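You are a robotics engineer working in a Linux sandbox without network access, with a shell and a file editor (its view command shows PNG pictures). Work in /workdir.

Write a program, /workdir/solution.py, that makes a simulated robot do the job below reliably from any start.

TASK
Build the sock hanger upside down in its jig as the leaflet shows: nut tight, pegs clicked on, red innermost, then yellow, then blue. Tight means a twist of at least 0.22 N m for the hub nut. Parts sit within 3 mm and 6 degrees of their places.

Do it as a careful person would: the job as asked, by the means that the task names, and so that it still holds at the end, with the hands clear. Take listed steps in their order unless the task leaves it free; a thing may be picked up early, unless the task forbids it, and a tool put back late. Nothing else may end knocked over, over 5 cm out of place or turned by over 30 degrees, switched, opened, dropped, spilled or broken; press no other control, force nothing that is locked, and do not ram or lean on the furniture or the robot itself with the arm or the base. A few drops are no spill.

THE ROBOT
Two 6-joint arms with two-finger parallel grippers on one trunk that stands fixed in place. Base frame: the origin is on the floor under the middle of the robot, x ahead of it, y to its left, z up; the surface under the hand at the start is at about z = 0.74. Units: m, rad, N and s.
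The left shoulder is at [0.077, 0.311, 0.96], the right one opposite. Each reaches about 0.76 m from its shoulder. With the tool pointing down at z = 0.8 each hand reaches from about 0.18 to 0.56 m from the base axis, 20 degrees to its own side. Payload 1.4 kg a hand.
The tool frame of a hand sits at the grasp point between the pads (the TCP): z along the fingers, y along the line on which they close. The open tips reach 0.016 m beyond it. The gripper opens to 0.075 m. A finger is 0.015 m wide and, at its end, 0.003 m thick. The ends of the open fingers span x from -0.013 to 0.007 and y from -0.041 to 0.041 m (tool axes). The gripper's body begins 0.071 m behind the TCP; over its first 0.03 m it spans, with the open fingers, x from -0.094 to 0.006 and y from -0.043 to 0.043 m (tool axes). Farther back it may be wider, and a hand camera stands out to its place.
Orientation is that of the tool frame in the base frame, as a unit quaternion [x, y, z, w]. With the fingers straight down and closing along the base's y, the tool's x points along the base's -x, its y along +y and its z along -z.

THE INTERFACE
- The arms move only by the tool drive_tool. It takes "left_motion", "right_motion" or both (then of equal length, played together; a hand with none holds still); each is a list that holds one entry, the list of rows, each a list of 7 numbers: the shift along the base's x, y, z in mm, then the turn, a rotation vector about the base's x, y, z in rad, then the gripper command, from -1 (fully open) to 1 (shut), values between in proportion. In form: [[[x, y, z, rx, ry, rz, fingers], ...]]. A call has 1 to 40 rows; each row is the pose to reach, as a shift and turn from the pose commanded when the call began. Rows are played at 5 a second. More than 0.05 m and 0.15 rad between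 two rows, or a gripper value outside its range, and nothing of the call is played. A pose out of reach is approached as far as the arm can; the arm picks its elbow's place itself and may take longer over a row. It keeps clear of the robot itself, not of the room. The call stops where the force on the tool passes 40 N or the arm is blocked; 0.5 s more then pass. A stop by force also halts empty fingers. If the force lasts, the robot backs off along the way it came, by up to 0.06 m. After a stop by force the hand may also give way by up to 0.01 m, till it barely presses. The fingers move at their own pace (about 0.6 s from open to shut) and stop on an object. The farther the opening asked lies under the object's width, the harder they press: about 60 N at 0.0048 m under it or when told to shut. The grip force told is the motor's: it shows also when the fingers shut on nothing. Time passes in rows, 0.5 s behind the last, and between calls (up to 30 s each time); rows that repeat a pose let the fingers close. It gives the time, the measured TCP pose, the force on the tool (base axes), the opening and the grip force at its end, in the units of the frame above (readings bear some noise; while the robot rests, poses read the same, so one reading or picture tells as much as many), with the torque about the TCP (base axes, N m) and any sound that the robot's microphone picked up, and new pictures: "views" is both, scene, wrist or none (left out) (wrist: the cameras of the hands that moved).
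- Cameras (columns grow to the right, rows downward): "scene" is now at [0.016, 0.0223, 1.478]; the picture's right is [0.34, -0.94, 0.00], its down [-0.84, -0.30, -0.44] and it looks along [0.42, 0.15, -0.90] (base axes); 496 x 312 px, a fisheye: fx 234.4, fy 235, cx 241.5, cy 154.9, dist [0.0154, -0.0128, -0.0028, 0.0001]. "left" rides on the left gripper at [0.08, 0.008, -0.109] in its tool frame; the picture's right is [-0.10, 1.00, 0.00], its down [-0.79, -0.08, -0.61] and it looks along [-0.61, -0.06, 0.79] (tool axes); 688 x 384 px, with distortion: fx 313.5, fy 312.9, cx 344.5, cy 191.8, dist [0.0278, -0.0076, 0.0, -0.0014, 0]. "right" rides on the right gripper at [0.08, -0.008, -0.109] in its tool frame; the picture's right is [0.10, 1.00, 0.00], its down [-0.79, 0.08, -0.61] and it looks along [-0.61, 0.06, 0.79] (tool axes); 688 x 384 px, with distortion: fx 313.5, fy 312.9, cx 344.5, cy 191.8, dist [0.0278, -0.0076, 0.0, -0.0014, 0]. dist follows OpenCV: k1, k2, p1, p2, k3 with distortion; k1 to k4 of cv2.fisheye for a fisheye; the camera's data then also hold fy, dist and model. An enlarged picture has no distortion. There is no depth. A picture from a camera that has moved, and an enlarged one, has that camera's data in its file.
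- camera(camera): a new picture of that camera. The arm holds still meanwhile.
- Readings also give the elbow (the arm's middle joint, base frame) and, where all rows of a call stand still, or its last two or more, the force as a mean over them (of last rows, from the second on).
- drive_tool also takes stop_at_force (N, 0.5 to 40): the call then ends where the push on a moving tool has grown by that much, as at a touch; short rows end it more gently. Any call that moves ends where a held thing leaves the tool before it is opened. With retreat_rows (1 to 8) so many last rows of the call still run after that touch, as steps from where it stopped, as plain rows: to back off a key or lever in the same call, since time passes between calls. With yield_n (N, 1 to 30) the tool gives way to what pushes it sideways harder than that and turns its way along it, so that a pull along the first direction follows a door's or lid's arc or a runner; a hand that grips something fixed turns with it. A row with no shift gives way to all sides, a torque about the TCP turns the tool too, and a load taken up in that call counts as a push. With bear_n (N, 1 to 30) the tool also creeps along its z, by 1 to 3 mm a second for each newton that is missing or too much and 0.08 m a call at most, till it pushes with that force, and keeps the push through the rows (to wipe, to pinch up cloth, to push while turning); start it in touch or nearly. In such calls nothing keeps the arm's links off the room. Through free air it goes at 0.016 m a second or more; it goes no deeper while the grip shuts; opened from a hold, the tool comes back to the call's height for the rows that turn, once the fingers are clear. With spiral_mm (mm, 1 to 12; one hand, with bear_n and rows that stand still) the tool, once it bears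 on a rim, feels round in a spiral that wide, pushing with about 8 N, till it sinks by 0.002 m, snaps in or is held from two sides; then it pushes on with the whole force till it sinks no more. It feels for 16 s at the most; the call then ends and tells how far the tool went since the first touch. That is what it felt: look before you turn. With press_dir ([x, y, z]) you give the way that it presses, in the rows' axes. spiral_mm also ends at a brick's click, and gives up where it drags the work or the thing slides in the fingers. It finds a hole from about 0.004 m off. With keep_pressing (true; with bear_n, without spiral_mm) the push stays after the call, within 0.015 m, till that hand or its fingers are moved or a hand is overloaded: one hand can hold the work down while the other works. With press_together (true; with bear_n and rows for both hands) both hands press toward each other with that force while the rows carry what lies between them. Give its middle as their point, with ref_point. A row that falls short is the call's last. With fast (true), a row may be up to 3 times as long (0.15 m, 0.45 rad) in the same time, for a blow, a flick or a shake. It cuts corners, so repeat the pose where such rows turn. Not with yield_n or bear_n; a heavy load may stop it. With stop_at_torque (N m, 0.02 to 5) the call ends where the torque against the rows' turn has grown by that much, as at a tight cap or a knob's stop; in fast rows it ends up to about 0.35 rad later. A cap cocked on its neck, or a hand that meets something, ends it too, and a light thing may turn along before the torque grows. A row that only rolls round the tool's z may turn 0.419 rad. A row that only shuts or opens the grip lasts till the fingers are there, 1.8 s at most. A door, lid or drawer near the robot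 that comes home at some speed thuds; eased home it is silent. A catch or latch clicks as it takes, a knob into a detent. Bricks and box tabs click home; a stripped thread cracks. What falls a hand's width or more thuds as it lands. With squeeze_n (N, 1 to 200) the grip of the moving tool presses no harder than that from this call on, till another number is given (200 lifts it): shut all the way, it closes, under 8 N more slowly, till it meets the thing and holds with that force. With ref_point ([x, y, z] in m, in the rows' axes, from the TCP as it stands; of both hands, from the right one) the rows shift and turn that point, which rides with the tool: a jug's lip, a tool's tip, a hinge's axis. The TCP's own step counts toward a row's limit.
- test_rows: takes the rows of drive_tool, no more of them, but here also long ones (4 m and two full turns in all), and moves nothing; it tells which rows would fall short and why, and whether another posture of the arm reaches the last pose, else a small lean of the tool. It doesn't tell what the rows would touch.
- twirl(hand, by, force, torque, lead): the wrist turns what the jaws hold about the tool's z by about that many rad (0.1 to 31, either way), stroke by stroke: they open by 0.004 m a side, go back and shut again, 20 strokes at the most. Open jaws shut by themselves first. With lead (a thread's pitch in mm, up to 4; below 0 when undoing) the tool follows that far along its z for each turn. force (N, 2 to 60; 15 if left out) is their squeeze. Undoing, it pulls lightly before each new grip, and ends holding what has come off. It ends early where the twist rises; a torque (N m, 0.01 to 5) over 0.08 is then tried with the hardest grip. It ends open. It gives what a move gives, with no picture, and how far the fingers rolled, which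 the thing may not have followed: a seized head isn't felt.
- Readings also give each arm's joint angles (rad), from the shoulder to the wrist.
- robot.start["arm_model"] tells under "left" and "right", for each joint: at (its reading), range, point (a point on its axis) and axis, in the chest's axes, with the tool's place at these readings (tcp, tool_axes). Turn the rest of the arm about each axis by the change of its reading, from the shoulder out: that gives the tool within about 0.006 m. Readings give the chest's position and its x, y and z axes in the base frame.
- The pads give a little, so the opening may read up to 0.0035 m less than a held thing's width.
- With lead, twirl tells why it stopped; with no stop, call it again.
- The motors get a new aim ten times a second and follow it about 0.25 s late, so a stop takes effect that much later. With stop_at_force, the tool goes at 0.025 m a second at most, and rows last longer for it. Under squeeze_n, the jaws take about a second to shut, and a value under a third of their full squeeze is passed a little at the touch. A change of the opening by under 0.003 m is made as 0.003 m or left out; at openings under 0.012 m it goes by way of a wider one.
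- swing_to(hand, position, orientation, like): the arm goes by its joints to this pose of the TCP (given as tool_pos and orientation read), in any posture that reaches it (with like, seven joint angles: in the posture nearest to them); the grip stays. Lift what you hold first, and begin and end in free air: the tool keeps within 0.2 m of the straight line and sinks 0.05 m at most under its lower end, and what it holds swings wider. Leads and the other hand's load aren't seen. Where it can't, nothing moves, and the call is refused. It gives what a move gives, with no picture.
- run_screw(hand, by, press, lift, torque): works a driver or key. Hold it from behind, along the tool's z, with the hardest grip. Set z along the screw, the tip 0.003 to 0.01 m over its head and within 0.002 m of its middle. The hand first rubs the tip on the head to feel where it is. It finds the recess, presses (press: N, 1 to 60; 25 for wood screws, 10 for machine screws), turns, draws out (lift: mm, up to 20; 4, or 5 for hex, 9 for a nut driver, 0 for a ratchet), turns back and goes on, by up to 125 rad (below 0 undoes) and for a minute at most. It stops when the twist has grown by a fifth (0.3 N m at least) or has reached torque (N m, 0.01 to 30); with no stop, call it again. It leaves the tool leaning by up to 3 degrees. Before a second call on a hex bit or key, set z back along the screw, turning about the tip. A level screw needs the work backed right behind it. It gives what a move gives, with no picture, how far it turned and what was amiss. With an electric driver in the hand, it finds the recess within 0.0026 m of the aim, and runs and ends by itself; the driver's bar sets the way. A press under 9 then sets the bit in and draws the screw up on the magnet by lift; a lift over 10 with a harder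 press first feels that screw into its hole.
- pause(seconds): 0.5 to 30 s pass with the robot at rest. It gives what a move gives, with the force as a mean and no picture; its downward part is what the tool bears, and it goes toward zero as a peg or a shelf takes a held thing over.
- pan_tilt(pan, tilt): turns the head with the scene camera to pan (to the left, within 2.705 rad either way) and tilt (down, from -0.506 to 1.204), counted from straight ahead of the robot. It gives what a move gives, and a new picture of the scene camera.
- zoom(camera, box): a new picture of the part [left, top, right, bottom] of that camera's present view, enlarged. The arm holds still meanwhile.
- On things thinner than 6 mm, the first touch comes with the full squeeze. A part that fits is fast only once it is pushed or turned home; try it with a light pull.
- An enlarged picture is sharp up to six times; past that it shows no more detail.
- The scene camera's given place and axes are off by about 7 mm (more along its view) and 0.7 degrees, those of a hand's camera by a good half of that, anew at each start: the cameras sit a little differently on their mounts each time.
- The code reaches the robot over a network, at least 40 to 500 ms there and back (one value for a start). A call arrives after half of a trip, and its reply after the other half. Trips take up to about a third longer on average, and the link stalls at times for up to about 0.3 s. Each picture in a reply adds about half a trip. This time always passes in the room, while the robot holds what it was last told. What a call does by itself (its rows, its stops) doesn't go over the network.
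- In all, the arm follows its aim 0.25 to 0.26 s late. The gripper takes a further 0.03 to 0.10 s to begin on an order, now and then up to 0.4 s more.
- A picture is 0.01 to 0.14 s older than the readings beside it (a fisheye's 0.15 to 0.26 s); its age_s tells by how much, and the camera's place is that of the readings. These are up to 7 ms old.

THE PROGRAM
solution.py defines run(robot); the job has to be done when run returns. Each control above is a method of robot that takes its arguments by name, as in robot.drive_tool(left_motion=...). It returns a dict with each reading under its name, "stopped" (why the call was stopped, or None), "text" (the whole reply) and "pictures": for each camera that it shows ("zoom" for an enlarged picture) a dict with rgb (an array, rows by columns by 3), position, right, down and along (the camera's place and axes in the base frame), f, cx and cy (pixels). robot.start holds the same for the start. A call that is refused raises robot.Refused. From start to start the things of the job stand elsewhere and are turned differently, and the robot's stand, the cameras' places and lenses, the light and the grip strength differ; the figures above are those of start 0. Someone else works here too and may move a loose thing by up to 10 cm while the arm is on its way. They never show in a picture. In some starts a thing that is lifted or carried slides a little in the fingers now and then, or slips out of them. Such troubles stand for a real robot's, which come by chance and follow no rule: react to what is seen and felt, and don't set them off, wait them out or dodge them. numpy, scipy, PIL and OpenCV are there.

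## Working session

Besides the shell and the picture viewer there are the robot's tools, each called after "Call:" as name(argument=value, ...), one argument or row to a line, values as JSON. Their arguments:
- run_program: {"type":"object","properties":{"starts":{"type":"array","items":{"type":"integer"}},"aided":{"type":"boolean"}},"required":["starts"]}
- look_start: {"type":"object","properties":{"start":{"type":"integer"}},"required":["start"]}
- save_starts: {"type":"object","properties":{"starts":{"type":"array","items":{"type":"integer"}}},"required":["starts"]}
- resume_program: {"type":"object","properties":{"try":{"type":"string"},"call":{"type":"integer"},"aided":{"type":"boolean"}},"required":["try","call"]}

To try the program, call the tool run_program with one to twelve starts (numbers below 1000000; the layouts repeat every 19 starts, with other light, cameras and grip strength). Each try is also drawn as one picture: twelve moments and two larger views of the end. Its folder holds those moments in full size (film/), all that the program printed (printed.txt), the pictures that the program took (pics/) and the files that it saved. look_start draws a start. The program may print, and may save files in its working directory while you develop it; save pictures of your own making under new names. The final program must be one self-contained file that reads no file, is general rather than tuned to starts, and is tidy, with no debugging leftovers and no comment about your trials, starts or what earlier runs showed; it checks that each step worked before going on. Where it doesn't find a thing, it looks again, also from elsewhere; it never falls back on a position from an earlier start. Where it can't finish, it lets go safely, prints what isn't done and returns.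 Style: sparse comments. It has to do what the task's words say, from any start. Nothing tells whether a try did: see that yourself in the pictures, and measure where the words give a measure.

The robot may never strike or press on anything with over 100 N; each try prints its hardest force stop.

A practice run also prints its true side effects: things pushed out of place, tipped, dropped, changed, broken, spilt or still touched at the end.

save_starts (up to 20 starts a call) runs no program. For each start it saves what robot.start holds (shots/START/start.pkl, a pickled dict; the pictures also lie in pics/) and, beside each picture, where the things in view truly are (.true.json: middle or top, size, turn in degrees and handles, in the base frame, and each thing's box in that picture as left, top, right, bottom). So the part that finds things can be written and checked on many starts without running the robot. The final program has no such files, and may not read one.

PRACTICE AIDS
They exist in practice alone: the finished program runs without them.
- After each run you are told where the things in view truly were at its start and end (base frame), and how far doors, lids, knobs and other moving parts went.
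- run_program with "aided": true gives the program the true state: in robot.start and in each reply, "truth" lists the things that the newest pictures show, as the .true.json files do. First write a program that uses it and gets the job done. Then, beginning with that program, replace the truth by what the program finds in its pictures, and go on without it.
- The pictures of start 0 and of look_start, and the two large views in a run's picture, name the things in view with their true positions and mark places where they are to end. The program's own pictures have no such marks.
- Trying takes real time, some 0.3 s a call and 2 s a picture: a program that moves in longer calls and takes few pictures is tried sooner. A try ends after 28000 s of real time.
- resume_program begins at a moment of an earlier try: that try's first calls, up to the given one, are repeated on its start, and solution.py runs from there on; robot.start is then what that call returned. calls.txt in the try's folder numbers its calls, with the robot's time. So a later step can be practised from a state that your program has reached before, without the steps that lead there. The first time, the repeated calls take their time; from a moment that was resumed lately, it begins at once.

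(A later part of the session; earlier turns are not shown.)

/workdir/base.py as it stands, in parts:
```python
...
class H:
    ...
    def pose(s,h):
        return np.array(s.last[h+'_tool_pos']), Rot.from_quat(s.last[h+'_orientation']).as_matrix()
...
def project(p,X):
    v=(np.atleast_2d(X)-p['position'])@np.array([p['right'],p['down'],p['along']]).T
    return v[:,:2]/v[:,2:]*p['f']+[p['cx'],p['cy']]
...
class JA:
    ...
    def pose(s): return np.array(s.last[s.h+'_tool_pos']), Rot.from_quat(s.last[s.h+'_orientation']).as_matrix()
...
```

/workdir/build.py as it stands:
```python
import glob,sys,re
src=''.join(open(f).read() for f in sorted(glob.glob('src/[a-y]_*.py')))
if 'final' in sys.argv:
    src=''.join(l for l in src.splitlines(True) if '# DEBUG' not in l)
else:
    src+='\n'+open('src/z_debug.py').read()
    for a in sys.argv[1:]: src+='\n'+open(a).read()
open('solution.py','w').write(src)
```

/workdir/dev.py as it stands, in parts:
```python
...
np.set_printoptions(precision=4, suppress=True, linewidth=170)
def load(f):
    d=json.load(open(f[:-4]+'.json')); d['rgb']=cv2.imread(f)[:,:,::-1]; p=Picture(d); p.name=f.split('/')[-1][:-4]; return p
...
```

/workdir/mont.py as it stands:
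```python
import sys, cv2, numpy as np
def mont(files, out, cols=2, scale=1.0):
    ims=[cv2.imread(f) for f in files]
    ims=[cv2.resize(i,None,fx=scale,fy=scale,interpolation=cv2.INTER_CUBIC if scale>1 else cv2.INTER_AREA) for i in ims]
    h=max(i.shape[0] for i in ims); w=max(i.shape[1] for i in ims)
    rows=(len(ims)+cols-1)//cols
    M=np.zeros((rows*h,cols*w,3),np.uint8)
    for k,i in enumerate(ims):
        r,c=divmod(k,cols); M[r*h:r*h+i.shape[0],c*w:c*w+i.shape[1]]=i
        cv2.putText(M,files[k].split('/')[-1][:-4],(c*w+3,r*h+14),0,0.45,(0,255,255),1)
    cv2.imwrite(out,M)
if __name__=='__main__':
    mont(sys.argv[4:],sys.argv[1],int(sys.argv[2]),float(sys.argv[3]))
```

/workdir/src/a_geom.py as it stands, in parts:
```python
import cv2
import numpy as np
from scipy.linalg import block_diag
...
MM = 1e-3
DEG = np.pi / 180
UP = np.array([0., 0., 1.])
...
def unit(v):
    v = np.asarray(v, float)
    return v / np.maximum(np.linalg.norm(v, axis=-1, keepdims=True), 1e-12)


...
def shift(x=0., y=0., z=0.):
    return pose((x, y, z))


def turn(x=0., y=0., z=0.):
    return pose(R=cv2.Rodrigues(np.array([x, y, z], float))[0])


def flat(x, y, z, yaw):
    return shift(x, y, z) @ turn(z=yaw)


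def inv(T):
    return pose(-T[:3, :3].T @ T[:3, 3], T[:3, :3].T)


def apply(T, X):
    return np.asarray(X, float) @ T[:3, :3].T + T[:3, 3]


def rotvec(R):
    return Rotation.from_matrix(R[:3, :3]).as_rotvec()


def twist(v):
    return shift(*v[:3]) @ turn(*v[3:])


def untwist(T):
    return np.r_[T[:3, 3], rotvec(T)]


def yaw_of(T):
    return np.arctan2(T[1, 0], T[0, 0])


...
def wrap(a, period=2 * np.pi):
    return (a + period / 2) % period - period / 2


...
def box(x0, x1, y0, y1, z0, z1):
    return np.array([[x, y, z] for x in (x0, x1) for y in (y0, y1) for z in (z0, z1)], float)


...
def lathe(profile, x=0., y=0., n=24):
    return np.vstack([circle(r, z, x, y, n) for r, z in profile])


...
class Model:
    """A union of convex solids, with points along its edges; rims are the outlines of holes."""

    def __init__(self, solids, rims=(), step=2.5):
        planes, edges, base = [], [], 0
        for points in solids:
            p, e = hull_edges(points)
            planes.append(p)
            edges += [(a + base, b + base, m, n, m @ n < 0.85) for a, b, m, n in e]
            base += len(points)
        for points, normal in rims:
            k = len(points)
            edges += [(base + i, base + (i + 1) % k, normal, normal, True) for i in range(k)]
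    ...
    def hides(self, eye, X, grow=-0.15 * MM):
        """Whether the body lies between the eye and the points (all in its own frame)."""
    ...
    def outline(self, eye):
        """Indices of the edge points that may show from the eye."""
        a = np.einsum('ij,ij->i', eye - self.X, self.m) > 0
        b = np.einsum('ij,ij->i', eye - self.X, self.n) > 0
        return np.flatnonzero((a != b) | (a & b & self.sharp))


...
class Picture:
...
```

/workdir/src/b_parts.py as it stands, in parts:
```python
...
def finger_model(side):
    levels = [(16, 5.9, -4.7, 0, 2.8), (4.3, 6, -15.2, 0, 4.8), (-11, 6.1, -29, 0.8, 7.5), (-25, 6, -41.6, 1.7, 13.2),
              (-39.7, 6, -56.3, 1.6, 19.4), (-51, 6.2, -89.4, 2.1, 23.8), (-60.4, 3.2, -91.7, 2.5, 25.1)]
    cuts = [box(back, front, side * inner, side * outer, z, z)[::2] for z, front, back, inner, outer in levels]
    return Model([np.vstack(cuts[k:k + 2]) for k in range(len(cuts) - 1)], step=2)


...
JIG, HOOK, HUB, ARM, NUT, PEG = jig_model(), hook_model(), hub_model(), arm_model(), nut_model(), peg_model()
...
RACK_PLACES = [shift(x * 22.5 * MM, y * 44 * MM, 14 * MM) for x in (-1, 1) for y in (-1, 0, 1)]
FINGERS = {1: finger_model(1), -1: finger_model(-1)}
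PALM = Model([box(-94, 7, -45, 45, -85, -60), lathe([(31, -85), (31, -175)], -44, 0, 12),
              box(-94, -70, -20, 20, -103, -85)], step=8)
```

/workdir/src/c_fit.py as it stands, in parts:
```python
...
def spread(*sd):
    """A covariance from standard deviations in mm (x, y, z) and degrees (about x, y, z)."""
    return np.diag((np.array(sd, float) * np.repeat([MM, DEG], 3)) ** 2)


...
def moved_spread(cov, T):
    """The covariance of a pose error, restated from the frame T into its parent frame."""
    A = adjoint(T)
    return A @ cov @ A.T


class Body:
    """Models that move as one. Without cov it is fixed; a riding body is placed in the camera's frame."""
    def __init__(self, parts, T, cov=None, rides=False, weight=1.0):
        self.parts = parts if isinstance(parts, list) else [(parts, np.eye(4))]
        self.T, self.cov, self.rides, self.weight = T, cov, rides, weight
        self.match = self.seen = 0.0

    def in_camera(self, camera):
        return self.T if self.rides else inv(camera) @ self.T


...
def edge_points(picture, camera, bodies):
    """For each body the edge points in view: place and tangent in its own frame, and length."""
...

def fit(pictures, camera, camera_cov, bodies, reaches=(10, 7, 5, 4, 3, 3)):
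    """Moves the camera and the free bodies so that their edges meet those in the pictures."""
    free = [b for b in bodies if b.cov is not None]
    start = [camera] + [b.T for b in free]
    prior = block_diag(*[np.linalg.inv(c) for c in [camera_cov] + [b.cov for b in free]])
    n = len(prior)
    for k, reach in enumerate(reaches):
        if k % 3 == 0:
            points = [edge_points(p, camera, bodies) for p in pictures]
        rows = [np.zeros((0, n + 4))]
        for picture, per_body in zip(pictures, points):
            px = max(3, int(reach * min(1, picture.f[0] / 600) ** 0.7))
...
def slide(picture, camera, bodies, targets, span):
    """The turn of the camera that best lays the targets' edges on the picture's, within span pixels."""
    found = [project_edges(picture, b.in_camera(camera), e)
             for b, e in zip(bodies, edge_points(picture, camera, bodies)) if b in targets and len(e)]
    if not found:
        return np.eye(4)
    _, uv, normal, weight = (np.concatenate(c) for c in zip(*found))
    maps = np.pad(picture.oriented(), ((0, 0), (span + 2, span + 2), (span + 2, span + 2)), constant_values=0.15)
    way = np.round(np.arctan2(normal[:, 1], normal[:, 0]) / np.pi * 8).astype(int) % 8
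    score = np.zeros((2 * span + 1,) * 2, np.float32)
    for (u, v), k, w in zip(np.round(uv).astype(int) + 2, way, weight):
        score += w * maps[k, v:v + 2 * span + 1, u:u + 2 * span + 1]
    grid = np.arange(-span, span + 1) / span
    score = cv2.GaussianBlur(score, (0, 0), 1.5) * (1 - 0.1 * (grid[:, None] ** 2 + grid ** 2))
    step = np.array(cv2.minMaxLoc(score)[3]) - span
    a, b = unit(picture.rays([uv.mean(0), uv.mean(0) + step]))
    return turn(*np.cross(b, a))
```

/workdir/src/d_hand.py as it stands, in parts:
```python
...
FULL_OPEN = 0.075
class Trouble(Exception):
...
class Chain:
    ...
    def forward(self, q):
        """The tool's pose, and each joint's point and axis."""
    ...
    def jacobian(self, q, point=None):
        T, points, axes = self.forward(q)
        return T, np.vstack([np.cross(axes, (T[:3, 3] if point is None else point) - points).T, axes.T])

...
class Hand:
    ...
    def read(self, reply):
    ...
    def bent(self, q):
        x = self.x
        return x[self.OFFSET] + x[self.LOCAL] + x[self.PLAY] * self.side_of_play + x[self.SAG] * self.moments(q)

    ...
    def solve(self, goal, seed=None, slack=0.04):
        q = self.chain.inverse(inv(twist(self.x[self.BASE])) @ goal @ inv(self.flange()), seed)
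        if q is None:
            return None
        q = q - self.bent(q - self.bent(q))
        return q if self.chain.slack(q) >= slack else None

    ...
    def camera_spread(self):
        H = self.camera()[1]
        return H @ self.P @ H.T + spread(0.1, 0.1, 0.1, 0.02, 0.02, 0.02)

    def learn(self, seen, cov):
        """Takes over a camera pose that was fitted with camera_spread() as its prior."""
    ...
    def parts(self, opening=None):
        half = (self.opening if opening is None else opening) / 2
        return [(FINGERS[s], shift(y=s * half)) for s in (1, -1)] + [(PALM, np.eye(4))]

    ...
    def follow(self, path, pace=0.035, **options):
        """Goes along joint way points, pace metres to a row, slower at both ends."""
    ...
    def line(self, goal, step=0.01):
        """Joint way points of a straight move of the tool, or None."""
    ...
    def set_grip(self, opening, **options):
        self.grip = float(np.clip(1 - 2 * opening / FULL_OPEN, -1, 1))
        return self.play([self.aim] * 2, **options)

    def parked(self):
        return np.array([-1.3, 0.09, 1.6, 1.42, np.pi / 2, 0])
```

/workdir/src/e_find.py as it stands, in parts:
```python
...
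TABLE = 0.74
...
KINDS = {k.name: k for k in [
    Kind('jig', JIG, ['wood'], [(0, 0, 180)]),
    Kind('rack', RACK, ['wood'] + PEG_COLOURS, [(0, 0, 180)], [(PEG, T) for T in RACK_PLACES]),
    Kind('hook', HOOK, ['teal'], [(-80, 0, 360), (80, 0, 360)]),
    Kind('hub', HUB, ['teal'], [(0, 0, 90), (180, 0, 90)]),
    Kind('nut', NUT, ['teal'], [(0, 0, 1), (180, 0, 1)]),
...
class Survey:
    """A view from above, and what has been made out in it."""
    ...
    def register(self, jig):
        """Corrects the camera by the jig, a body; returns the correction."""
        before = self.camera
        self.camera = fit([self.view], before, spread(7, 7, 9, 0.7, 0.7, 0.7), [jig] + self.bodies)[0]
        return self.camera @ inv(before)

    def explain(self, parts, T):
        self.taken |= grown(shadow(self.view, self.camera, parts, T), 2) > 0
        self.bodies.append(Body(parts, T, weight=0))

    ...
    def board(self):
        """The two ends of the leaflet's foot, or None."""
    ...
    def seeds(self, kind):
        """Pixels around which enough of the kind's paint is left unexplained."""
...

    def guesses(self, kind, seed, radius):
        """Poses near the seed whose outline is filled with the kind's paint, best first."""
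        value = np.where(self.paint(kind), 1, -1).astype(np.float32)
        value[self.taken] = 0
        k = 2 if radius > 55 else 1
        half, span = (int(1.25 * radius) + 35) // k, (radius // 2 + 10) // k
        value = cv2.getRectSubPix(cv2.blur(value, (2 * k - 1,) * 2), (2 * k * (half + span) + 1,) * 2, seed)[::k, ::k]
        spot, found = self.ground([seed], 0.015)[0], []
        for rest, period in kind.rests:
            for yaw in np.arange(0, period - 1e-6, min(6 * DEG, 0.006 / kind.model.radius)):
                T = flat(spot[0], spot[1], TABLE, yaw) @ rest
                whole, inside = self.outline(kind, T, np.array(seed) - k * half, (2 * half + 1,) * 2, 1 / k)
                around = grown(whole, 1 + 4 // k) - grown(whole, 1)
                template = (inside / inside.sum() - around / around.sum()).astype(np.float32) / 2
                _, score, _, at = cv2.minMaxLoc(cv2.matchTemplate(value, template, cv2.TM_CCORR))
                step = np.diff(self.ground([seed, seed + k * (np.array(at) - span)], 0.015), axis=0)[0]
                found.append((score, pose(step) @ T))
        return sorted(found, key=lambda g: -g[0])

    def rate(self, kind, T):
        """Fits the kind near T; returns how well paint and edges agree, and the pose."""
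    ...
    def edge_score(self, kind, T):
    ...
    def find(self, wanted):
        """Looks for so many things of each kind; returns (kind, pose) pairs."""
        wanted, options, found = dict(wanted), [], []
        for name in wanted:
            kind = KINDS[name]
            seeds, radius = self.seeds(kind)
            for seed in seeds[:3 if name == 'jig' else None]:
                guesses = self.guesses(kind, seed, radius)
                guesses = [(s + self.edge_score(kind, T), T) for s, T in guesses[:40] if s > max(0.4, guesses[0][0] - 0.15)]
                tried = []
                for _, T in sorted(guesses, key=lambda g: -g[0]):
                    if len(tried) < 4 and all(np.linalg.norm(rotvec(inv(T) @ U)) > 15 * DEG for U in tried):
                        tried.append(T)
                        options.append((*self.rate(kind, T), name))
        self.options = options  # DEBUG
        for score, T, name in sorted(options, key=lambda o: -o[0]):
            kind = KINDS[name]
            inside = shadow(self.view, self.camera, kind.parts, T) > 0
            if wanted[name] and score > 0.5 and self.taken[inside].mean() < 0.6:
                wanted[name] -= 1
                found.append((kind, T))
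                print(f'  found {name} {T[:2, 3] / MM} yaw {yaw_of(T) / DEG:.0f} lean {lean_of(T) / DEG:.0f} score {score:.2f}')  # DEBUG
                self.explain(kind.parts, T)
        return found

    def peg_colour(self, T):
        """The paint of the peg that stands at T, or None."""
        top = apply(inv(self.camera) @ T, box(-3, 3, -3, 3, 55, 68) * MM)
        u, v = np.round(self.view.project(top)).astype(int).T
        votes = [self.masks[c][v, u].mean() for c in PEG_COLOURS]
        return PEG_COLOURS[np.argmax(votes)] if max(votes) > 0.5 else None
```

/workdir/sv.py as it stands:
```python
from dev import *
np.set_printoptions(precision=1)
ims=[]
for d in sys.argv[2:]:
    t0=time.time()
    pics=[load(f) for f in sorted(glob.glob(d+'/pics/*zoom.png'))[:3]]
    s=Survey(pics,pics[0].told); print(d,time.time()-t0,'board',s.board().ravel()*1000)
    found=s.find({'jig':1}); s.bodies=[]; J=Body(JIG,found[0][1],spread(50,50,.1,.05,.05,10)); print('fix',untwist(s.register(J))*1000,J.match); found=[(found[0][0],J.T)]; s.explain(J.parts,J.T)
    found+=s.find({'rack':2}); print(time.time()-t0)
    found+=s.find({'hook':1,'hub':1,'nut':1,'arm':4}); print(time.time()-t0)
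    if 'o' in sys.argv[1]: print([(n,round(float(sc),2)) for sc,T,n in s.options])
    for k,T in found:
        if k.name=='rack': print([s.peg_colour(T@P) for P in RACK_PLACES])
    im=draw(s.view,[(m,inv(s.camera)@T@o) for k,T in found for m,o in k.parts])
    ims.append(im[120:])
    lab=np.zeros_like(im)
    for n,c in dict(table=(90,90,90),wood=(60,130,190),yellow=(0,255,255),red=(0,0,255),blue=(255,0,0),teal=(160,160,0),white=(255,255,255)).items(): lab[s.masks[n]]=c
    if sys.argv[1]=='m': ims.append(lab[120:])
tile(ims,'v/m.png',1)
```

```bash
cd /workdir; python3 - <<'EOF'
s=open('src/e_find.py').read()
a=s.index("            for seed in seeds[:3 if"); b=s.index("        self.options = options")
s=s[:a]+'''            for seed in seeds[:3 if name == 'jig' else None]:
                for k, (rest, period) in enumerate(kind.rests):
                    guesses = self.guesses(kind, seed, radius, rest, period)[:12]
                    guesses = [(s + self.edge_score(kind, T), T) for s, T in guesses if s > max(0.4, guesses[0][0] - 0.15)]
                    tried = []
                    for _, T in sorted(guesses, key=lambda g: -g[0]):
                        if len(tried) < 2 and all(np.linalg.norm(rotvec(inv(T) @ U)) > 15 * DEG for U in tried):
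                            tried.append(T)
                    if tried and name == 'arm':
                        tried[1:] = [tried[0] @ inv(rest) @ turn(z=np.pi) @ rest]
                    for T in tried:
                        score, T = self.rate(kind, T)
                        options.append((score - 0.04 * (k > 0), T, name))
'''+s[b:]
s=s.replace("def guesses(self, kind, seed, radius):","def guesses(self, kind, seed, radius, rest, period):")
a=s.index("        for rest, period in kind.rests:\n            for yaw"); b=s.index("        return sorted(found, key=lambda g")
body=s[a:b].split('\n')[1:]
s=s[:a]+'\n'.join(l[4:] for l in body)+s[b:]
open('src/e_find.py','w').write(s)
EOF
cat > src/f_plan.py <<'EOF'


# ---------------------------------------------------------------- keeping clear

CELL = 2 * MM
MAP_CORNER, MAP_SHAPE = np.array([-0.1, -0.9]), (550, 900)
SNUG, CLOSE, WIDE = 2.5 * MM, 8 * MM, 17 * MM
JOINT_LEVERS = np.array([.45, .45, .35, .28, .25, .22])


def skin(solids, spacing):
    """Points spread over the surfaces of convex solids."""
    points = []
    for solid in solids:
        for a, b, c in solid[ConvexHull(solid).simplices]:
            n = 1 + int(2 * max(np.linalg.norm(b - a), np.linalg.norm(c - a), np.linalg.norm(c - b)) / spacing)
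            u, v = np.array([(i, j) for i in range(n + 1) for j in range(n + 1 - i)]).T / n
            points.append(a + np.outer(u, b - a) + np.outer(v, c - a))
    points = np.vstack([np.vstack(solids)] + points)
    return points[np.unique(np.round(points / spacing), axis=0, return_index=True)[1]]


FINGER_SKIN = {s: skin(m.solids, 5 * MM) for s, m in FINGERS.items()}
PALM_SKIN = skin(PALM.solids + [s * MM for s in (box(66, 96, -22, 22, -126, -94), box(0, 80, -14, 14, -140, -112),
                                                 lathe([(42, -140), (42, -215)], -44, 0, 12))], 14 * MM)


def hand_skin(opening):
    return np.vstack([FINGER_SKIN[s] + [0, s * opening / 2, 0] for s in (1, -1)] + [PALM_SKIN])


def raise_heights(heights, solid):
    planes = ConvexHull(solid).equations
    low = np.clip(((solid.min(0)[:2] - MAP_CORNER) / CELL).astype(int), 0, MAP_SHAPE)
    high = np.clip(((solid.max(0)[:2] - MAP_CORNER) / CELL).astype(int) + 2, 0, MAP_SHAPE)
    window = heights[low[0]:high[0], low[1]:high[1]]
    cells = (np.moveaxis(np.indices(window.shape), 0, 2) + low) * CELL + MAP_CORNER
    nz = np.where(np.abs(planes[:, 2]) < 1e-4, 1e-4, planes[:, 2])
    z = -(cells @ planes[:, :2].T + planes[:, 3] - 0.5 * CELL * np.hypot(planes[:, 0], planes[:, 1])) / nz
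    top, bottom = z[..., nz > 0].min(2), z[..., nz < 0].max(2)
    np.maximum(window, np.where(top > bottom, np.minimum(top, solid[:, 2].max()), 0), out=window)


class Room:
    """The height of whatever stands at each spot of the table."""

    def __init__(self, solids):
        heights = np.full(MAP_SHAPE, TABLE)
        for solid in solids:
            raise_heights(heights, solid)
        self.maps = {}
        for margin, over in ((SNUG, 0.8 * MM), (CLOSE, CLOSE), (WIDE, 1.3 * WIDE)):
            disc = cv2.getStructuringElement(cv2.MORPH_ELLIPSE, (2 * int(round(margin / CELL)) + 1,) * 2)
            self.maps[margin] = cv2.dilate(heights.astype(np.float32), disc) + over

    def depth(self, points, margin):
        """How far the points would have to rise to keep the margin."""
        i, j = np.clip(((points[:, :2] - MAP_CORNER) / CELL + 0.5).astype(int), 0, np.array(MAP_SHAPE) - 1).T
        return (self.maps[margin][i, j] - points[:, 2]).max()

    def route(self, hand, goal, points):
        """Joint way points to the goal on which the points, riding on the tool, stay clear; or None."""
        start = hand.q
        fixed = inv(hand.chain.forward(goal + hand.bent(goal))[0]) @ inv(twist(hand.x[hand.BASE])) @ hand.tool(goal)
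        base, bend = twist(hand.x[hand.BASE]), hand.bent(goal)

        def clear(q, margin):
            T = base @ hand.chain.forward(q + bend)[0] @ fixed
            return np.hypot(*T[:2, 3]) > 0.2 and self.depth(apply(T, points), margin) < 0

        def passable(path):
            for a, b in zip(path, path[1:]):
                n = 2 + int(np.linalg.norm((b - a) * JOINT_LEVERS) / 0.008)
                for q in a + np.outer(np.random.default_rng(0).permutation(n) + 0.5, b - a) / n:
                    ends = min(np.linalg.norm((q - e) * JOINT_LEVERS) for e in (start, goal))
                    if not clear(q, WIDE if ends > 0.05 else CLOSE if ends > 0.015 else SNUG):
                        return False
            return True

        def raised(q, by):
            T, J = hand.chain.jacobian(q)
            change = np.linalg.solve(J.T @ (J * np.repeat([1, 0.02], 3)[:, None]) + 0.003 * np.eye(6), J[2] * by)
            return np.clip(q + change, hand.chain.low + 0.05, hand.chain.high - 0.05)

        lifts = (0, 0.03, 0.06, 0.1, 0.15, 0.22)
        paths = [[start, raised(start, a), raised(goal, b), goal] for a in lifts for b in lifts]
        rng = np.random.default_rng(1)
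        for _ in range(300):
            via = raised(start + (goal - start) * rng.uniform(0.2, 0.8) + rng.normal(0, 0.2, 6), rng.uniform(0, 0.2))
            if hand.chain.slack(via) > 0.04:
                paths.append([start, raised(start, rng.uniform(0, 0.1)), via, raised(goal, rng.uniform(0, 0.1)), goal])
        paths.sort(key=lambda p: np.linalg.norm(np.diff(p, axis=0) * JOINT_LEVERS, axis=1).sum() + 0.1 * len(p))
        return next((p[1:] for p in paths if passable(p)), None)


# ---------------------------------------------------------------- ways to hold the parts

class Grasp:
    """The tool's pose in a part's frame. The pads close along `across`, centred on `at` (mm), `depth` mm from the tips."""

    def __init__(self, at, across, way, width, depth, spare=14, cost=0.0):
        y, z = unit(across), unit(way)
        self.T = pose(np.array(at) * MM + z * (depth - 16) * MM, np.c_[np.cross(y, z), y, z])
        self.width, self.cost = width * MM, cost
        self.opening = min(FULL_OPEN, (width + spare) * MM)


def fan(at, across, width, depth, tilts, spare=14, cost=0.0, middle=(0, 0, -1)):
    """Grasps that lean about the closing line, with the hand either way round."""
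    return [Grasp(at, side * np.array(across, float), apply(turn(*unit(across) * tilt * DEG), middle), width, depth, spare,
                  cost + (tilt / 50) ** 2) for tilt in tilts for side in (1, -1)]


def ring(count, start=0.):
    return [(np.cos(a), np.sin(a), 0) for a in start + np.arange(count) * np.pi / count]


TILTS = np.arange(-60, 61, 7.5)
GRASPS = {
    HOOK: fan((0, 0, 20), (1, 0, 0), 8, 7, np.arange(-97.5, 98, 7.5), spare=22),
    HUB: [g for d in ring(2, np.pi / 4) for g in fan((0, 0, 10), d, 62, 4.5, TILTS)],
    NUT: [g for d in ring(8) for g in fan((0, 0, 14), d, 31, 5.5, TILTS, spare=18)],
    ARM: [g for x, cost in ((5, 0), (-38, 0.6), (51, 0.8)) for g in fan((x, 0, 8), (0, 1, 0), 14, 3, TILTS, cost=cost)],
    PEG: fan((0, 0, 55), (1, 0, 0), 14, 8, TILTS) + fan((0, 0, 56), (0, 1, 0), 12, 8, TILTS, cost=0.3)}
SKINS = {model: skin(model.solids, 4 * MM) for model in GRASPS}


def station(hand, room, T, grasp, model, rise):
    """Whether the hand can work with the part at T: returns a cost and the height of a clear approach, or None."""
    tool = T @ grasp.T
    empty = hand_skin(grasp.opening)
    if tool[2, 2] > -0.3 or room.depth(apply(tool, empty), SNUG) > 0:
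        return None
    q = hand.solve(tool, slack=0.06)
    if q is None:
        return None
    loaded = np.vstack([apply(tool, empty), apply(T, SKINS[model])])
    height = max(rise, room.depth(loaded, CLOSE) + 0.012)
    above = hand.solve(shift(z=height) @ tool, q, slack=0.03) if height < 0.14 else None
    if above is None:
        return None
    slack = min(hand.chain.slack(q), hand.chain.slack(above) + 0.03)
    upper = apply(tool, empty[empty[:, 2] < -0.02])
    tight = room.depth(upper, CLOSE) > 0, room.depth(upper, WIDE) > 0
    return 0.12 / (slack + 0.05) + 0.8 * tight[0] + 0.2 * tight[1], height
EOF
cat > src/g_cell.py <<'EOF'


# ---------------------------------------------------------------- the work cell

class Thing:
    def __init__(self, kind, T, rack=None):
        self.kind, self.model, self.name = kind, kind.model, kind.name
        self.T, self.rack = T, rack
        self.fixed = kind.name == 'jig'

    def solids(self):
        return [apply(self.T, s) for s in self.model.solids]


def looking(eye, target, roll):
    along = unit(target - eye)
    right = unit(np.cross(along, UP))
    return pose(eye, np.c_[right, np.cross(along, right), along]) @ turn(z=roll)


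class Cell:
    def __init__(self, robot):
        self.robot = robot
        self.hands = [Hand(robot, side) for side in ('left', 'right')]
        self.things, self.jig, self.board = [], None, []
        self.scene_fix = np.eye(4)

    def room(self, *without):
        return Room([s for t in self.things if t not in without and t.T is not None for s in t.solids()] + self.board)

    def scene_pictures(self, pan=0.0):
        whole = Picture(self.robot.pan_tilt(pan=pan, tilt=1.05)['pictures']['scene'])
        pictures = []
        for y in (0.55, 0.18, -0.18, -0.55):
            centre = whole.project(apply(inv(whole.told), [0.47, y, TABLE]))[0]
            centre = np.clip(centre, 70, [whole.w - 70, whole.h - 70]).astype(int).tolist()
            corners = [centre[0] - 70, centre[1] - 70, centre[0] + 70, centre[1] + 70]
            pictures.append(Picture(self.robot.zoom(camera='scene', box=corners)['pictures']['zoom']))
        return pictures

    def first_survey(self, pictures):
        survey = Survey(pictures, pictures[0].told)
        foot = survey.board()
        found = survey.find({'jig': 1})
        if not found:
            raise Trouble('the jig was not found')
        jig = Body(JIG, found[0][1], spread(50, 50, 0.1, 0.05, 0.05, 10))
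        survey.bodies = []
        self.scene_fix = survey.register(jig)
        survey.explain(jig.parts, jig.T)
        self.jig = Thing(KINDS['jig'], flat(*jig.T[:2, 3], TABLE, wrap(yaw_of(jig.T), np.pi)))
        self.things = [self.jig]
        if foot is not None:
            along = unit(foot[1] - foot[0])
            back = np.cross(UP, along) * np.sign(np.cross(UP, along)[0])
            ends = apply(self.scene_fix, foot + np.outer([-0.005, 0.005], along))
            self.board = [np.array([e + d * back + h * UP for e in ends
                                    for d, h in ((0, 0), (0.08, 0.33), (0.2, 0.33), (0.2, 0))])]
        for kind, T in survey.find({'rack': 2}):
            rack = Thing(kind, T)
            self.things.append(rack)
            for place in RACK_PLACES:
                colour = survey.peg_colour(T @ place)
                if colour:
                    self.things.append(Thing(KINDS[colour + ' peg'], T @ place, rack))
        self.things += [Thing(kind, T) for kind, T in survey.find({'hook': 1, 'hub': 1, 'nut': 1, 'arm': 4})]

    def go(self, hand, q, room=None):
        points = hand_skin(max(hand.opening, 0.01))
        if hand.held:
            points = np.vstack([points, apply(hand.held.in_hand, SKINS[hand.held.model])])
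        path = (room or self.room(hand.held)).route(hand, q, points)
        if path is None:
            raise Trouble('no clear way was found')
        return hand.follow(path)

    def structure(self):
        return Body([(t.model, t.T) for t in self.things if t.fixed], np.eye(4))

    def fingers(self, hand, **options):
        return Body(hand.parts(), inv(hand.lens), rides=True, **options)

    def others(self, near, *without):
        """What may hide a part of the view."""
        return Body([(t.model, t.T) for t in self.things if not t.fixed and t not in without and t.T is not None
                     and np.linalg.norm(t.T[:2, 3] - near[:2]) < 0.25], np.eye(4), weight=0)

    def viewpoints(self, hand, count):
        """Joint poses, unlike each other, from which the hand's camera sees the jig."""
        room, points, options = self.room(), hand_skin(FULL_OPEN), []
        target = self.jig.T[:3, 3] + 0.07 * UP
        home = np.arctan2(*(hand.chain.points[0] - target)[1::-1])
        for side in (0, -0.5, 0.5):
            for rise in (0.75, 0.5, 1.0):
                for roll in (0, -0.6, 0.6):
                    eye = target + 0.28 * np.array([np.cos(rise) * np.cos(home + side), np.cos(rise) * np.sin(home + side),
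                                                    np.sin(rise)])
                    tool = looking(eye, target, roll) @ inv(hand.lens)
                    q = hand.solve(tool, slack=0.1)
                    if q is not None and room.depth(apply(tool, points), WIDE) < -0.025:
                        options.append(q)
        chosen = options[:1]
        while 0 < len(chosen) < min(count, len(options)):
            chosen.append(max(options, key=lambda q: min(np.linalg.norm(q - c) for c in chosen)))
        return chosen

    def find_fingers(self, hand):
        """Measures where the camera sits on the hand."""
        cov = spread(4, 4, 4, 0.4, 0.4, 0.4)
        cov = moved_spread(cov, hand.lens)
        for opening in (FULL_OPEN, 0.03, FULL_OPEN):
            hand.set_grip(opening)
            picture = hand.picture(inv(hand.lens)[:3, 3] * [1, 1, 1], 1.6)
            body = Body(hand.parts()[:2], inv(hand.lens), cov, rides=True)
            body.T = inv(slide(picture, np.eye(4), [body], [body], 30)) @ body.T
            fit([picture], np.eye(4), np.eye(6), [body])
            if body.match > 0.3:
                hand.lens, cov = inv(body.T), 2 * body.post
            print('  fingers', hand.lens[:3, 3] / MM, rotvec(inv(hand.told_lens) @ hand.lens) / DEG, round(body.match, 2))  # DEBUG
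            show(picture, np.eye(4), [body], 'fingers')  # DEBUG

    def sight_jig(self, hand, wide=False):
        """Corrects the hand's calibration by a view of the jig."""
        picture, jig = hand.picture(), self.structure()
        bodies = [jig, self.fingers(hand, weight=0), self.others(self.jig.T[:3, 3])]
        expected, cov = hand.camera()[0], hand.camera_spread()
        camera = expected @ slide(picture, expected, bodies, [jig], 60 if wide else 25)
        for reaches in ((22, 16, 12, 9, 7, 5), (7, 5, 4, 3, 3)):
            camera, seen_cov = fit([picture], camera, cov, bodies, reaches, expected)
        print('  jig', mmdeg(untwist(inv(expected) @ camera)), round(jig.match, 2), round(jig.seen))  # DEBUG
        show(picture, camera, bodies, 'jig')  # DEBUG
        if jig.match > 0.55:
            hand.learn(camera, seen_cov)
        return jig.match > 0.55

    def calibrate(self, hand):
        good = 0
        for k, q in enumerate(self.viewpoints(hand, 8)):
            self.go(hand, q)
            if k == 0:
                self.find_fingers(hand)
            good += self.sight_jig(hand, wide=good < 2)
            if good == 5:
                break
        if good < 2:
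            raise Trouble(f'the {hand.side} hand could not make out the jig')
EOF
python3 - <<'EOF'
s=open('/workdir/src/c_fit.py').read()
s=s.replace("reaches=(10, 7, 5, 4, 3, 3)):","reaches=(10, 7, 5, 4, 3, 3), expected=None):")
s=s.replace("    start = [camera] + [b.T for b in free]","    start = [camera if expected is None else expected] + [b.prior for b in free]")
s=s.replace("        self.T, self.cov, self.rides, self.weight = T, cov, rides, weight","        self.T, self.prior, self.cov, self.rides, self.weight = T, T, cov, rides, weight")
s=s.replace("    return turn(*np.cross(b, a))","    return turn(*np.cross(b, a))")
open('/workdir/src/c_fit.py','w').write(s)
EOF
cat > src/z_debug.py <<'EOF'
import pickle
np.set_printoptions(precision=2, suppress=True, linewidth=200)
def mmdeg(v): return np.round(np.array(v)/np.repeat([MM,DEG],3),2)
SHOWN=[0]
def show(picture,camera,bodies,name):
    im=picture.rgb[:,:,::-1].copy()
    ws=[b.weight for b in bodies]
    for b in bodies: b.weight=1
    for b,e,w in zip(bodies,edge_points(picture,camera,bodies),ws):
        b.weight=w
        if not len(e): continue
        M=b.in_camera(camera); d=e[:,3:6]*e[:,6:]*.25
        for p,q in zip(picture.project(apply(M,e[:,:3]-d)),picture.project(apply(M,e[:,:3]+d))):
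            cv2.line(im,tuple((p*16).astype(int)),tuple((q*16).astype(int)),(0,255,0) if b.cov is not None else (255,0,255) if w else (200,200,0),1,cv2.LINE_AA,4)
    SHOWN[0]+=1
    cv2.imwrite(f'd{SHOWN[0]:03d}_{name}.jpg',im)
EOF
cat > t/t2.py <<'EOF'
def run(robot):
    c=Cell(robot)
    for h in c.hands: h.follow([h.parked()])
    c.first_survey(c.scene_pictures())
    pickle.dump(dict(things=[(t.name,t.T) for t in c.things],board=c.board),open('survey.pkl','wb'))
    for h in c.hands:
        c.calibrate(h)
        print(h.side,'off',h.x[h.OFFSET]/DEG,'base',mmdeg(h.x[h.BASE]),'mount',mmdeg(h.x[h.MOUNT]),'play',h.x[h.PLAY]*1000)
        c.go(h,h.parked())
EOF
python3 sv.py - runs/011_start20 | grep arm; python3 build.py t/t2.py; time python3 -c "import solution"
```

```text
  found arm [ 468.5 -450.2] yaw -154 lean 0 score 1.13
  found arm [617.7 404.5] yaw -28 lean 0 score 1.13
  found arm [405.8 533.2] yaw -69 lean 0 score 1.12
  found arm [ 300.7 -446.5] yaw 105 lean 0 score 1.03
real	0m1.102s
user	0m1.543s
sys	0m0.224s
```

Call:
run_program(
  starts=[1],
)

```text
start 1: the program ran to its end; ended at 100 s after 33 calls; force stops 0; side effects: none; picture: runs/012_start1/film.png
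truly, at the start (base frame, m): hanger hook middle [0.377, 0.252, 0.751], turned -27.0 degrees; hanger hub middle [0.39, -0.325, 0.747], turned -136.0 degrees; hanger arm middle [0.614, 0.408, 0.75], turned -27.0 degrees; hanger arm middle [0.473, -0.438, 0.75], turned -153.0 degrees; hanger arm middle [0.403, 0.532, 0.75], turned -68.0 degrees; hanger arm middle [0.309, -0.433, 0.75], turned 105.0 degrees; hub nut middle [0.3, -0.125, 0.75], turned -139.0 degrees; hanger peg middle [0.541, 0.271, 0.791], turned 33.0 degrees; hanger peg middle [0.524, -0.201, 0.791], turned -13.0 degrees; hanger peg middle [0.49, -0.148, 0.791], turned -13.0 degrees; hanger peg middle [0.59, 0.197, 0.791], turned 33.0 degrees; hanger peg middle [0.471, -0.234, 0.791], turned -13.0 degrees; hanger peg middle [0.528, 0.209, 0.791], turned 33.0 degrees; hanger peg middle [0.515, -0.244, 0.791], turned -13.0 degrees; hanger peg middle [0.552, 0.172, 0.791], turned 33.0 degrees; hanger peg middle [0.534, -0.158, 0.791], turned -13.0 degrees
truly, at the end (base frame, m): hanger hook middle [0.377, 0.252, 0.751], turned -27.0 degrees; hanger hub middle [0.39, -0.325, 0.747], turned -136.0 degrees; hanger arm middle [0.614, 0.408, 0.75], turned -27.0 degrees; hanger arm middle [0.473, -0.438, 0.75], turned -153.0 degrees; hanger arm middle [0.403, 0.532, 0.75], turned -68.0 degrees; hanger arm middle [0.309, -0.433, 0.75], turned 105.0 degrees; hub nut middle [0.3, -0.125, 0.75], turned -139.0 degrees; hanger peg middle [0.541, 0.271, 0.791], turned 33.0 degrees; hanger peg middle [0.524, -0.201, 0.791], turned -13.0 degrees; hanger peg middle [0.49, -0.148, 0.791], turned -13.0 degrees; hanger peg middle [0.59, 0.197, 0.791], turned 33.0 degrees; hanger peg middle [0.471, -0.234, 0.791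], turned -13.0 degrees; hanger peg middle [0.528, 0.209, 0.791], turned 33.0 degrees; hanger peg middle [0.515, -0.244, 0.791], turned -13.0 degrees; hanger peg middle [0.552, 0.172, 0.791], turned 33.0 degrees; hanger peg middle [0.534, -0.158, 0.791], turned -13.0 degrees
  found jig [452.58  -2.97] yaw 137 lean 0 score 0.76
  found rack [ 505.82 -190.45] yaw 167 lean 0 score 1.05
  found rack [546.69 232.35] yaw 34 lean 0 score 1.04
  found arm [ 478.5  -435.02] yaw -153 lean 0 score 1.14
  found arm [612.47 422.88] yaw -27 lean 0 score 1.14
  found arm [398.21 548.2 ] yaw -68 lean 0 score 1.13
  found hub [ 392.97 -322.93] yaw 44 lean 0 score 1.10
  found arm [ 312.53 -434.67] yaw 106 lean 0 score 1.05
  found nut [ 299.57 -120.28] yaw 0 lean 0 score 1.02
  found hook [381.52 275.01] yaw -27 lean 80 score 0.79
  fingers [  82.9    11.31 -107.8 ] [0.71 0.42 0.25] 0.46
  fingers [  82.57   11.24 -108.08] [0.95 0.46 0.23] 0.43
  fingers [  82.62   11.09 -108.33] [1.03 0.53 0.19] 0.46
  jig [-1.62  3.66  2.66 -2.32  0.07 -0.16] 0.76 499
  jig [ 9.39 -1.08  9.47 -1.52 -2.89  2.7 ] 0.79 493
  jig [ 0.64 -0.67  0.31 -0.15  0.16 -0.1 ] 0.74 486
left off [-0.6   0.12  0.33  1.96  0.83 -2.2 ] base [ 7.98 -0.18  0.88  0.19 -0.12  0.4 ] mount [-0.15 -0.37 -0.04 -0.59 -0.07  0.15] play [2.04 1.75 1.16 2.3  2.46 1.06]
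  fingers [  80.52   -3.35 -108.56] [0.19 0.17 0.36] 0.35
  fingers [  80.52   -3.35 -108.56] [0.19 0.17 0.36] 0.23
  fingers [  80.36   -3.33 -108.73] [0.31 0.18 0.38] 0.34
  jig [-5.27  7.22 -0.61 -0.16 -1.48 -0.34] 0.72 558
  jig [-7.19 -2.74 -1.28 -0.07  1.35 -0.49] 0.8 453
right off [ 0.06 -0.26  0.78 -2.73 -0.33 -1.21] base [-2.19  7.67 -1.29 -0.08 -0.1   0.05] mount [-0.28 -0.8   0.32  0.03 -0.19 -0.03] play [1.6  2.11 1.76 1.91 2.53 1.39]
```

```bash
cd /workdir; ls runs/012_start1 runs/012_start1/*/ | head -80 | tr '\n' ' '; python3 mont.py v/m.png 2 1 $(find runs/012_start1 -name 'd00[1245].jpg' -o -name 'd00[2458]_*.jpg' | sort)
```

```text
runs/012_start1: calls.txt d001_fingers.jpg d002_fingers.jpg d003_fingers.jpg d004_jig.jpg d005_jig.jpg d006_jig.jpg d007_fingers.jpg d008_fingers.jpg d009_fingers.jpg d010_jig.jpg d011_jig.jpg film film.png pics printed.txt solution.py survey.pkl  runs/012_start1/film/: 00_0s.png 01_5s.png 02_10s.png 03_33s.png 04_43s.png 05_50s.png 06_63s.png 07_72s.png 08_77s.png 09_92s.png 10_100s.png 11_100s.png  runs/012_start1/pics/: 000_left.json 000_left.png 000_right.json 000_right.png 000_scene.json 000_scene.png 004_scene.json 004_scene.png 005_zoom.json 005_zoom.png 006_zoom.json 006_zoom.png 007_zoom.json 007_zoom.png 008_zoom.json 008_zoom.png 012_zoom.json 012_zoom.png 014_zoom.json 014_zoom.png 016_zoom.json 016_zoom.png 017_left.json 017_left.png 023_left.json 023_left.png 025_left.json 025_left.png 031_zoom.json 031_zoom.png 033_zoom.json 033_zoom.png 035_zoom.json 035_zoom.png 036_right.json 036_right.png 042_right.json 042_right.png 
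```

View /workdir/v/m.png

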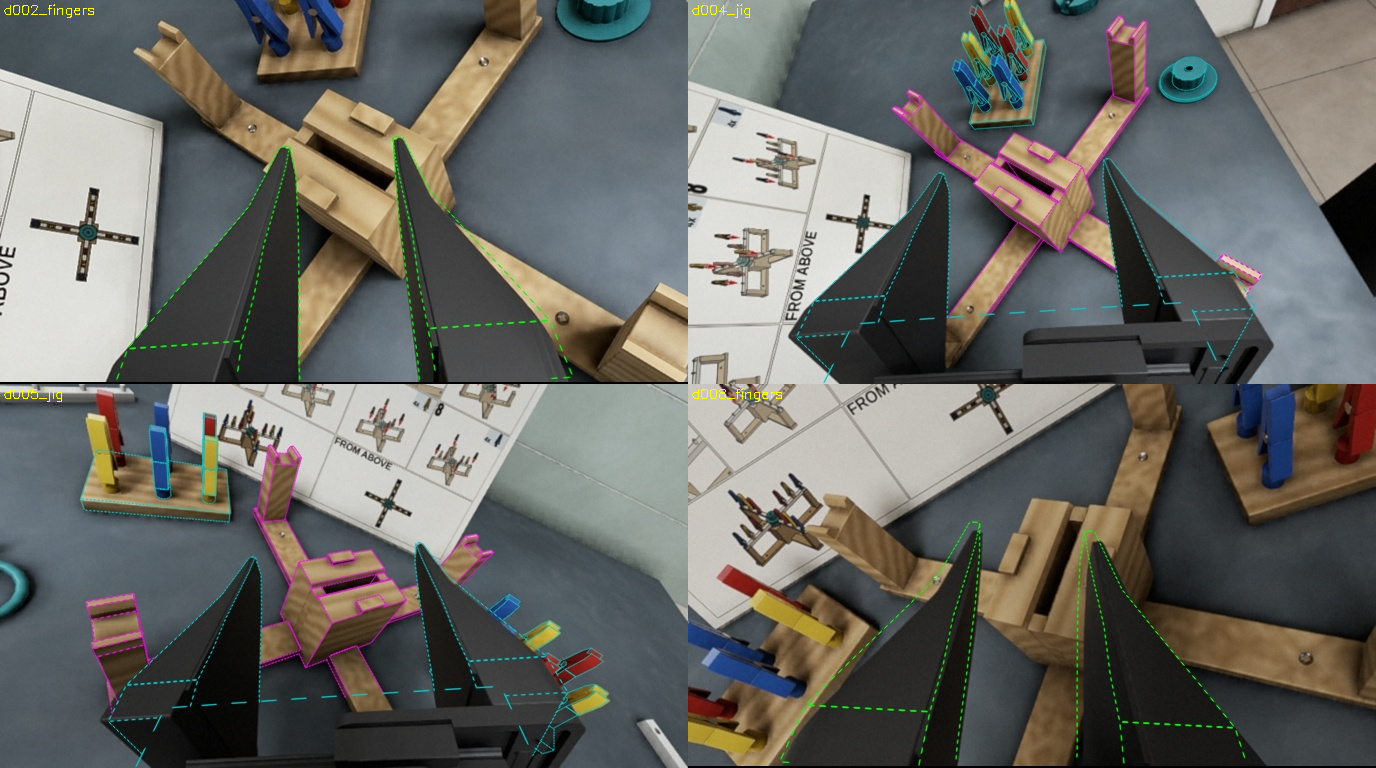

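```bash
cd /workdir; python3 - <<'EOF'
s=open('src/a_geom.py').read()
s=s.replace("def __init__(self, solids, rims=(), step=2.5):\n","def __init__(self, solids, rims=(), step=2.5, dark=False):\n        self.dark = dark\n")
s=s.replace('''with points along its edges; rims are the outlines of holes."""''','''with points along its edges; rims are the outlines of holes.

    Of a dark body only the silhouette shows."""''')
s=s.replace("""        return np.flatnonzero((a != b) | (a & b & self.sharp))
""","""        if not self.dark:
            return np.flatnonzero((a != b) | (a & b & self.sharp))
        i = np.flatnonzero(a != b)
        ray = self.X[i] - eye
        aside = 0.5 * MM * unit(np.cross(self.tangent[i], ray))
        return i[self.hides(eye, eye + 3 * (ray + aside), 0) != self.hides(eye, eye + 3 * (ray - aside), 0)]
""")
open('src/a_geom.py','w').write(s)
s=open('src/b_parts.py').read()
s=s.replace("for k in range(len(cuts) - 1)], step=2)","for k in range(len(cuts) - 1)], step=2, dark=True)")
open('src/b_parts.py','w').write(s)
EOF
cat > lay19.py <<'EOF'
from dev import *
L={}
for n in range(19):
    p=load(f'shots/{n}/pics/000_scene.png'); tr=json.load(open(f'shots/{n}/pics/000_scene.true.json'))['things']
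    s=Survey([p],p.told); foot=s.board(); f=s.find({'jig':1})
    if not f: print(n,'nojig',[(round(o[0],2)) for o in s.options]); f=[(None,max(s.options,key=lambda o:o[0])[1])]
    J=Body(JIG,f[0][1],spread(50,50,.1,.05,.05,10)); s.bodies=[]; s.register(J); s.explain(J.parts,J.T)
    racks=s.find({'rack':2})
    L[n]=dict(jig=J.T,foot=foot,racks=[(T,[s.peg_colour(T@P) for P in RACK_PLACES]) for k,T in racks],truth=tr)
    print(n,J.T[:2,3].round(3),round(yaw_of(J.T)/DEG),round(J.match,2),len(racks),None if foot is None else foot[:,:2].ravel().round(2),[sum('peg' not in t['name'] for t in tr)],file=sys.stderr)
pickle.dump(L,open('lay19.pkl','wb'))
EOF
python3 lay19.py | grep nojig
cat > dbg.py <<'EOF'
from dev import *
np.set_printoptions(precision=2)
for n in range(0,19,2):
  for side in ('left','right'):
    p=load(f'shots/{n}/pics/000_{side}.png'); st=pickle.load(open(f'shots/{n}/start.pkl','rb'))
    class R: start=st
    h=Hand(R,side); cov=moved_spread(spread(4,4,4,.4,.4,.4),h.lens)
    b=Body(h.parts()[:2],inv(h.lens),cov,rides=True)
    b.T=inv(slide(p,np.eye(4),[b],[b],20))@b.T
    fit([p],np.eye(4),np.eye(6),[b]); print(n,side,inv(b.T)[:3,3]*1000,rotvec(inv(h.lens)@inv(b.T))/DEG,round(b.match,2),end=' | ' if side=='left' else '\n')
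EOF
python3 dbg.py
```

```text
4 nojig []
0 left [  82.87    6.36 -106.  ] [ 0.03 -0.11 -0.2 ] 0.53 | 0 right [  78.48   -7.6  -108.71] [-0.04  0.1  -0.13] 0.68
2 left [  80.4    11.22 -106.14] [ 0.18 -0.03 -0.2 ] 0.75 | 2 right [  77.99   -8.89 -110.79] [ 0.06 -0.09 -0.05] 0.67
4 left [  81.67    5.26 -108.01] [-0.06 -0.42 -0.65] 0.49 | 4 right [  79.03   -5.7  -107.86] [-0.    0.35  0.52] 0.66
6 left [  80.19    7.17 -109.19] [ 0.05 -0.18 -0.15] 0.7 | 6 right [  79.46   -5.83 -112.29] [-0.09  0.06 -0.02] 0.72
8 left [  82.67    8.07 -107.63] [ 0.31 -0.04  0.06] 0.72 | 8 right [  78.46   -8.57 -108.54] [-0.24  0.03  0.14] 0.69
10 left [  79.53    9.29 -109.64] [0.2  0.12 0.15] 0.72 | 10 right [  79.58   -6.   -110.26] [-0.14  0.16 -0.15] 0.69
12 left [  82.55    5.61 -107.04] [-0.11 -0.28 -0.49] 0.52 | 12 right [  82.99   -6.79 -109.12] [0.09 0.39 0.64] 0.45
14 left [  80.87    7.43 -107.94] [ 0.14 -0.08 -0.22] 0.53 | 14 right [  82.51   -2.64 -110.52] [-0.02  0.52  0.58] 0.47
16 left [  76.39    9.88 -109.25] [-0.02  0.46  0.62] 0.35 | 16 right [  79.8    -7.78 -111.67] [-0.08  0.34  0.61] 0.49
18 left [  78.81   10.66 -109.35] [0.11 0.23 0.29] 0.7 | 18 right [  76.42   -8.   -113.39] [-0.29  0.08  0.3 ] 0.580 [ 0.482 -0.075] 139 0.45 2 [ 0.71  0.23  0.75 -0.2 ] [7]
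1 [ 0.472 -0.003] 137 0.47 1 [ 0.63 -0.05  0.64 -0.11] [7]
2 [ 0.375 -0.066] 135 0.5 0 [ 0.57 -0.22  0.59 -0.36] [7]
3 [0.473 0.021] 132 0.44 1 [ 0.66 -0.06  0.64 -0.17] [7]
Traceback (most recent call last):
  File "/workdir/lay19.py", line 6, in <module>
    if not f: print(n,'nojig',[(round(o[0],2)) for o in s.options]); f=[(None,max(s.options,key=lambda o:o[0])[1])]
                                                                              ~~~^^^^^^^^^^^^^^^^^^^^^^^^^^^^^
ValueError: max() iterable argument is empty
```

```bash
cd /workdir; python3 - <<'EOF'
import re,glob
for f in glob.glob('src/[a-y]_*.py'):
    s=open(f).read()
    s='\n'.join(l.replace('print(','log(') if '# DEBUG' in l else l for l in s.split('\n'))
    open(f,'w').write(s)
s=open('src/g_cell.py').read()
a=s.index("    def viewpoints("); b=s.index("    def sight_jig(")
s=s[:a]+'''    def viewpoints(self, hand, count):
        """Joint poses, unlike each other, from which the hand's camera sees the jig."""
        room, points, options = self.room(), hand_skin(FULL_OPEN), []
        target = self.jig.T[:3, 3] + 0.06 * UP
        home = np.arctan2(*(hand.chain.points[0] - target)[1::-1])
        for far, side, rise, roll in product((0.29, 0.34), (0, -0.3, 0.3, -0.6, 0.6), (0.7, 0.5, 0.9), (0, -0.45, 0.45)):
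            eye = apply(pose(target) @ turn(z=home + side) @ turn(y=-rise), [far, 0, 0])
            tool = looking(eye, target, roll) @ turn(x=-0.12) @ inv(hand.lens)
            q = hand.solve(tool, slack=0.1) if room.depth(apply(tool, points), WIDE) < -0.01 else None
            if q is not None:
                options.append(q)
        chosen = options[:1]
        while 0 < len(chosen) < min(count, len(options)):
            chosen.append(max(options, key=lambda q: min(np.linalg.norm(q - c) for c in chosen)))
        return chosen

    def find_fingers(self, hand):
        """Measures where the camera sits on the hand."""
        cov = moved_spread(spread(4, 4, 4, 0.4, 0.4, 0.4), hand.lens)
        for opening, zoom in ((FULL_OPEN, 1.5), (0.02, 2.0)):
            hand.set_grip(opening)
            picture = hand.picture(apply(inv(hand.lens), [0, 0, -0.005]), zoom)
            body = Body(hand.parts()[:2], inv(hand.lens), cov, rides=True)
            if opening == FULL_OPEN:
                body.T = inv(slide(picture, np.eye(4), [body], [body], 30)) @ body.T
            for _ in range(2):
                fit([picture], np.eye(4), np.eye(6), [body])
            if body.match > 0.3:
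                hand.lens, cov = inv(body.T), 3 * body.post
            log('  fingers', hand.lens[:3, 3] / MM, rotvec(inv(hand.told_lens) @ hand.lens) / DEG, round(body.match, 2))  # DEBUG
            show(picture, np.eye(4), [body], 'fingers')  # DEBUG
        hand.set_grip(FULL_OPEN)

'''+s[b:]
s=s.replace("""            if k == 0:
                self.find_fingers(hand)
""","").replace("for k, q in enumerate(self.viewpoints(hand, 8)):","for q in self.viewpoints(hand, 8):")
open('src/g_cell.py','w').write(s)
s=open('src/a_geom.py').read()
s=s.replace("import cv2\n","from itertools import product\n\nimport cv2\n",1)
open('src/a_geom.py','w').write(s)
s=open('src/z_debug.py').read()
s+='''def log(*a):
    with open('log.txt','a') as f: print(*a,file=f)
'''
open('src/z_debug.py','w').write(s)
s=open('dev.py').read()
s=s.replace("def load(f):","log=print\ndef show(*a): pass\ndef mmdeg(v): return np.round(np.array(v)/np.repeat([MM,DEG],3),2)\ndef load(f):",1)
open('dev.py','w').write(s)
EOF
cat > t/t2.py <<'EOF'
def run(robot):
    c=Cell(robot)
    for h in c.hands:
        c.find_fingers(h)
        h.follow([h.parked()])
    c.first_survey(c.scene_pictures())
    pickle.dump(dict(things=[(t.name,t.T) for t in c.things],board=c.board),open('survey.pkl','wb'))
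    for h in c.hands:
        c.calibrate(h)
        log(h.side,'off',h.x[h.OFFSET]/DEG,'base',mmdeg(h.x[h.BASE]),'mount',mmdeg(h.x[h.MOUNT]),'play',h.x[h.PLAY]*1000)
        c.go(h,h.parked())
EOF
python3 build.py t/t2.py
```

```text
(no output)
```

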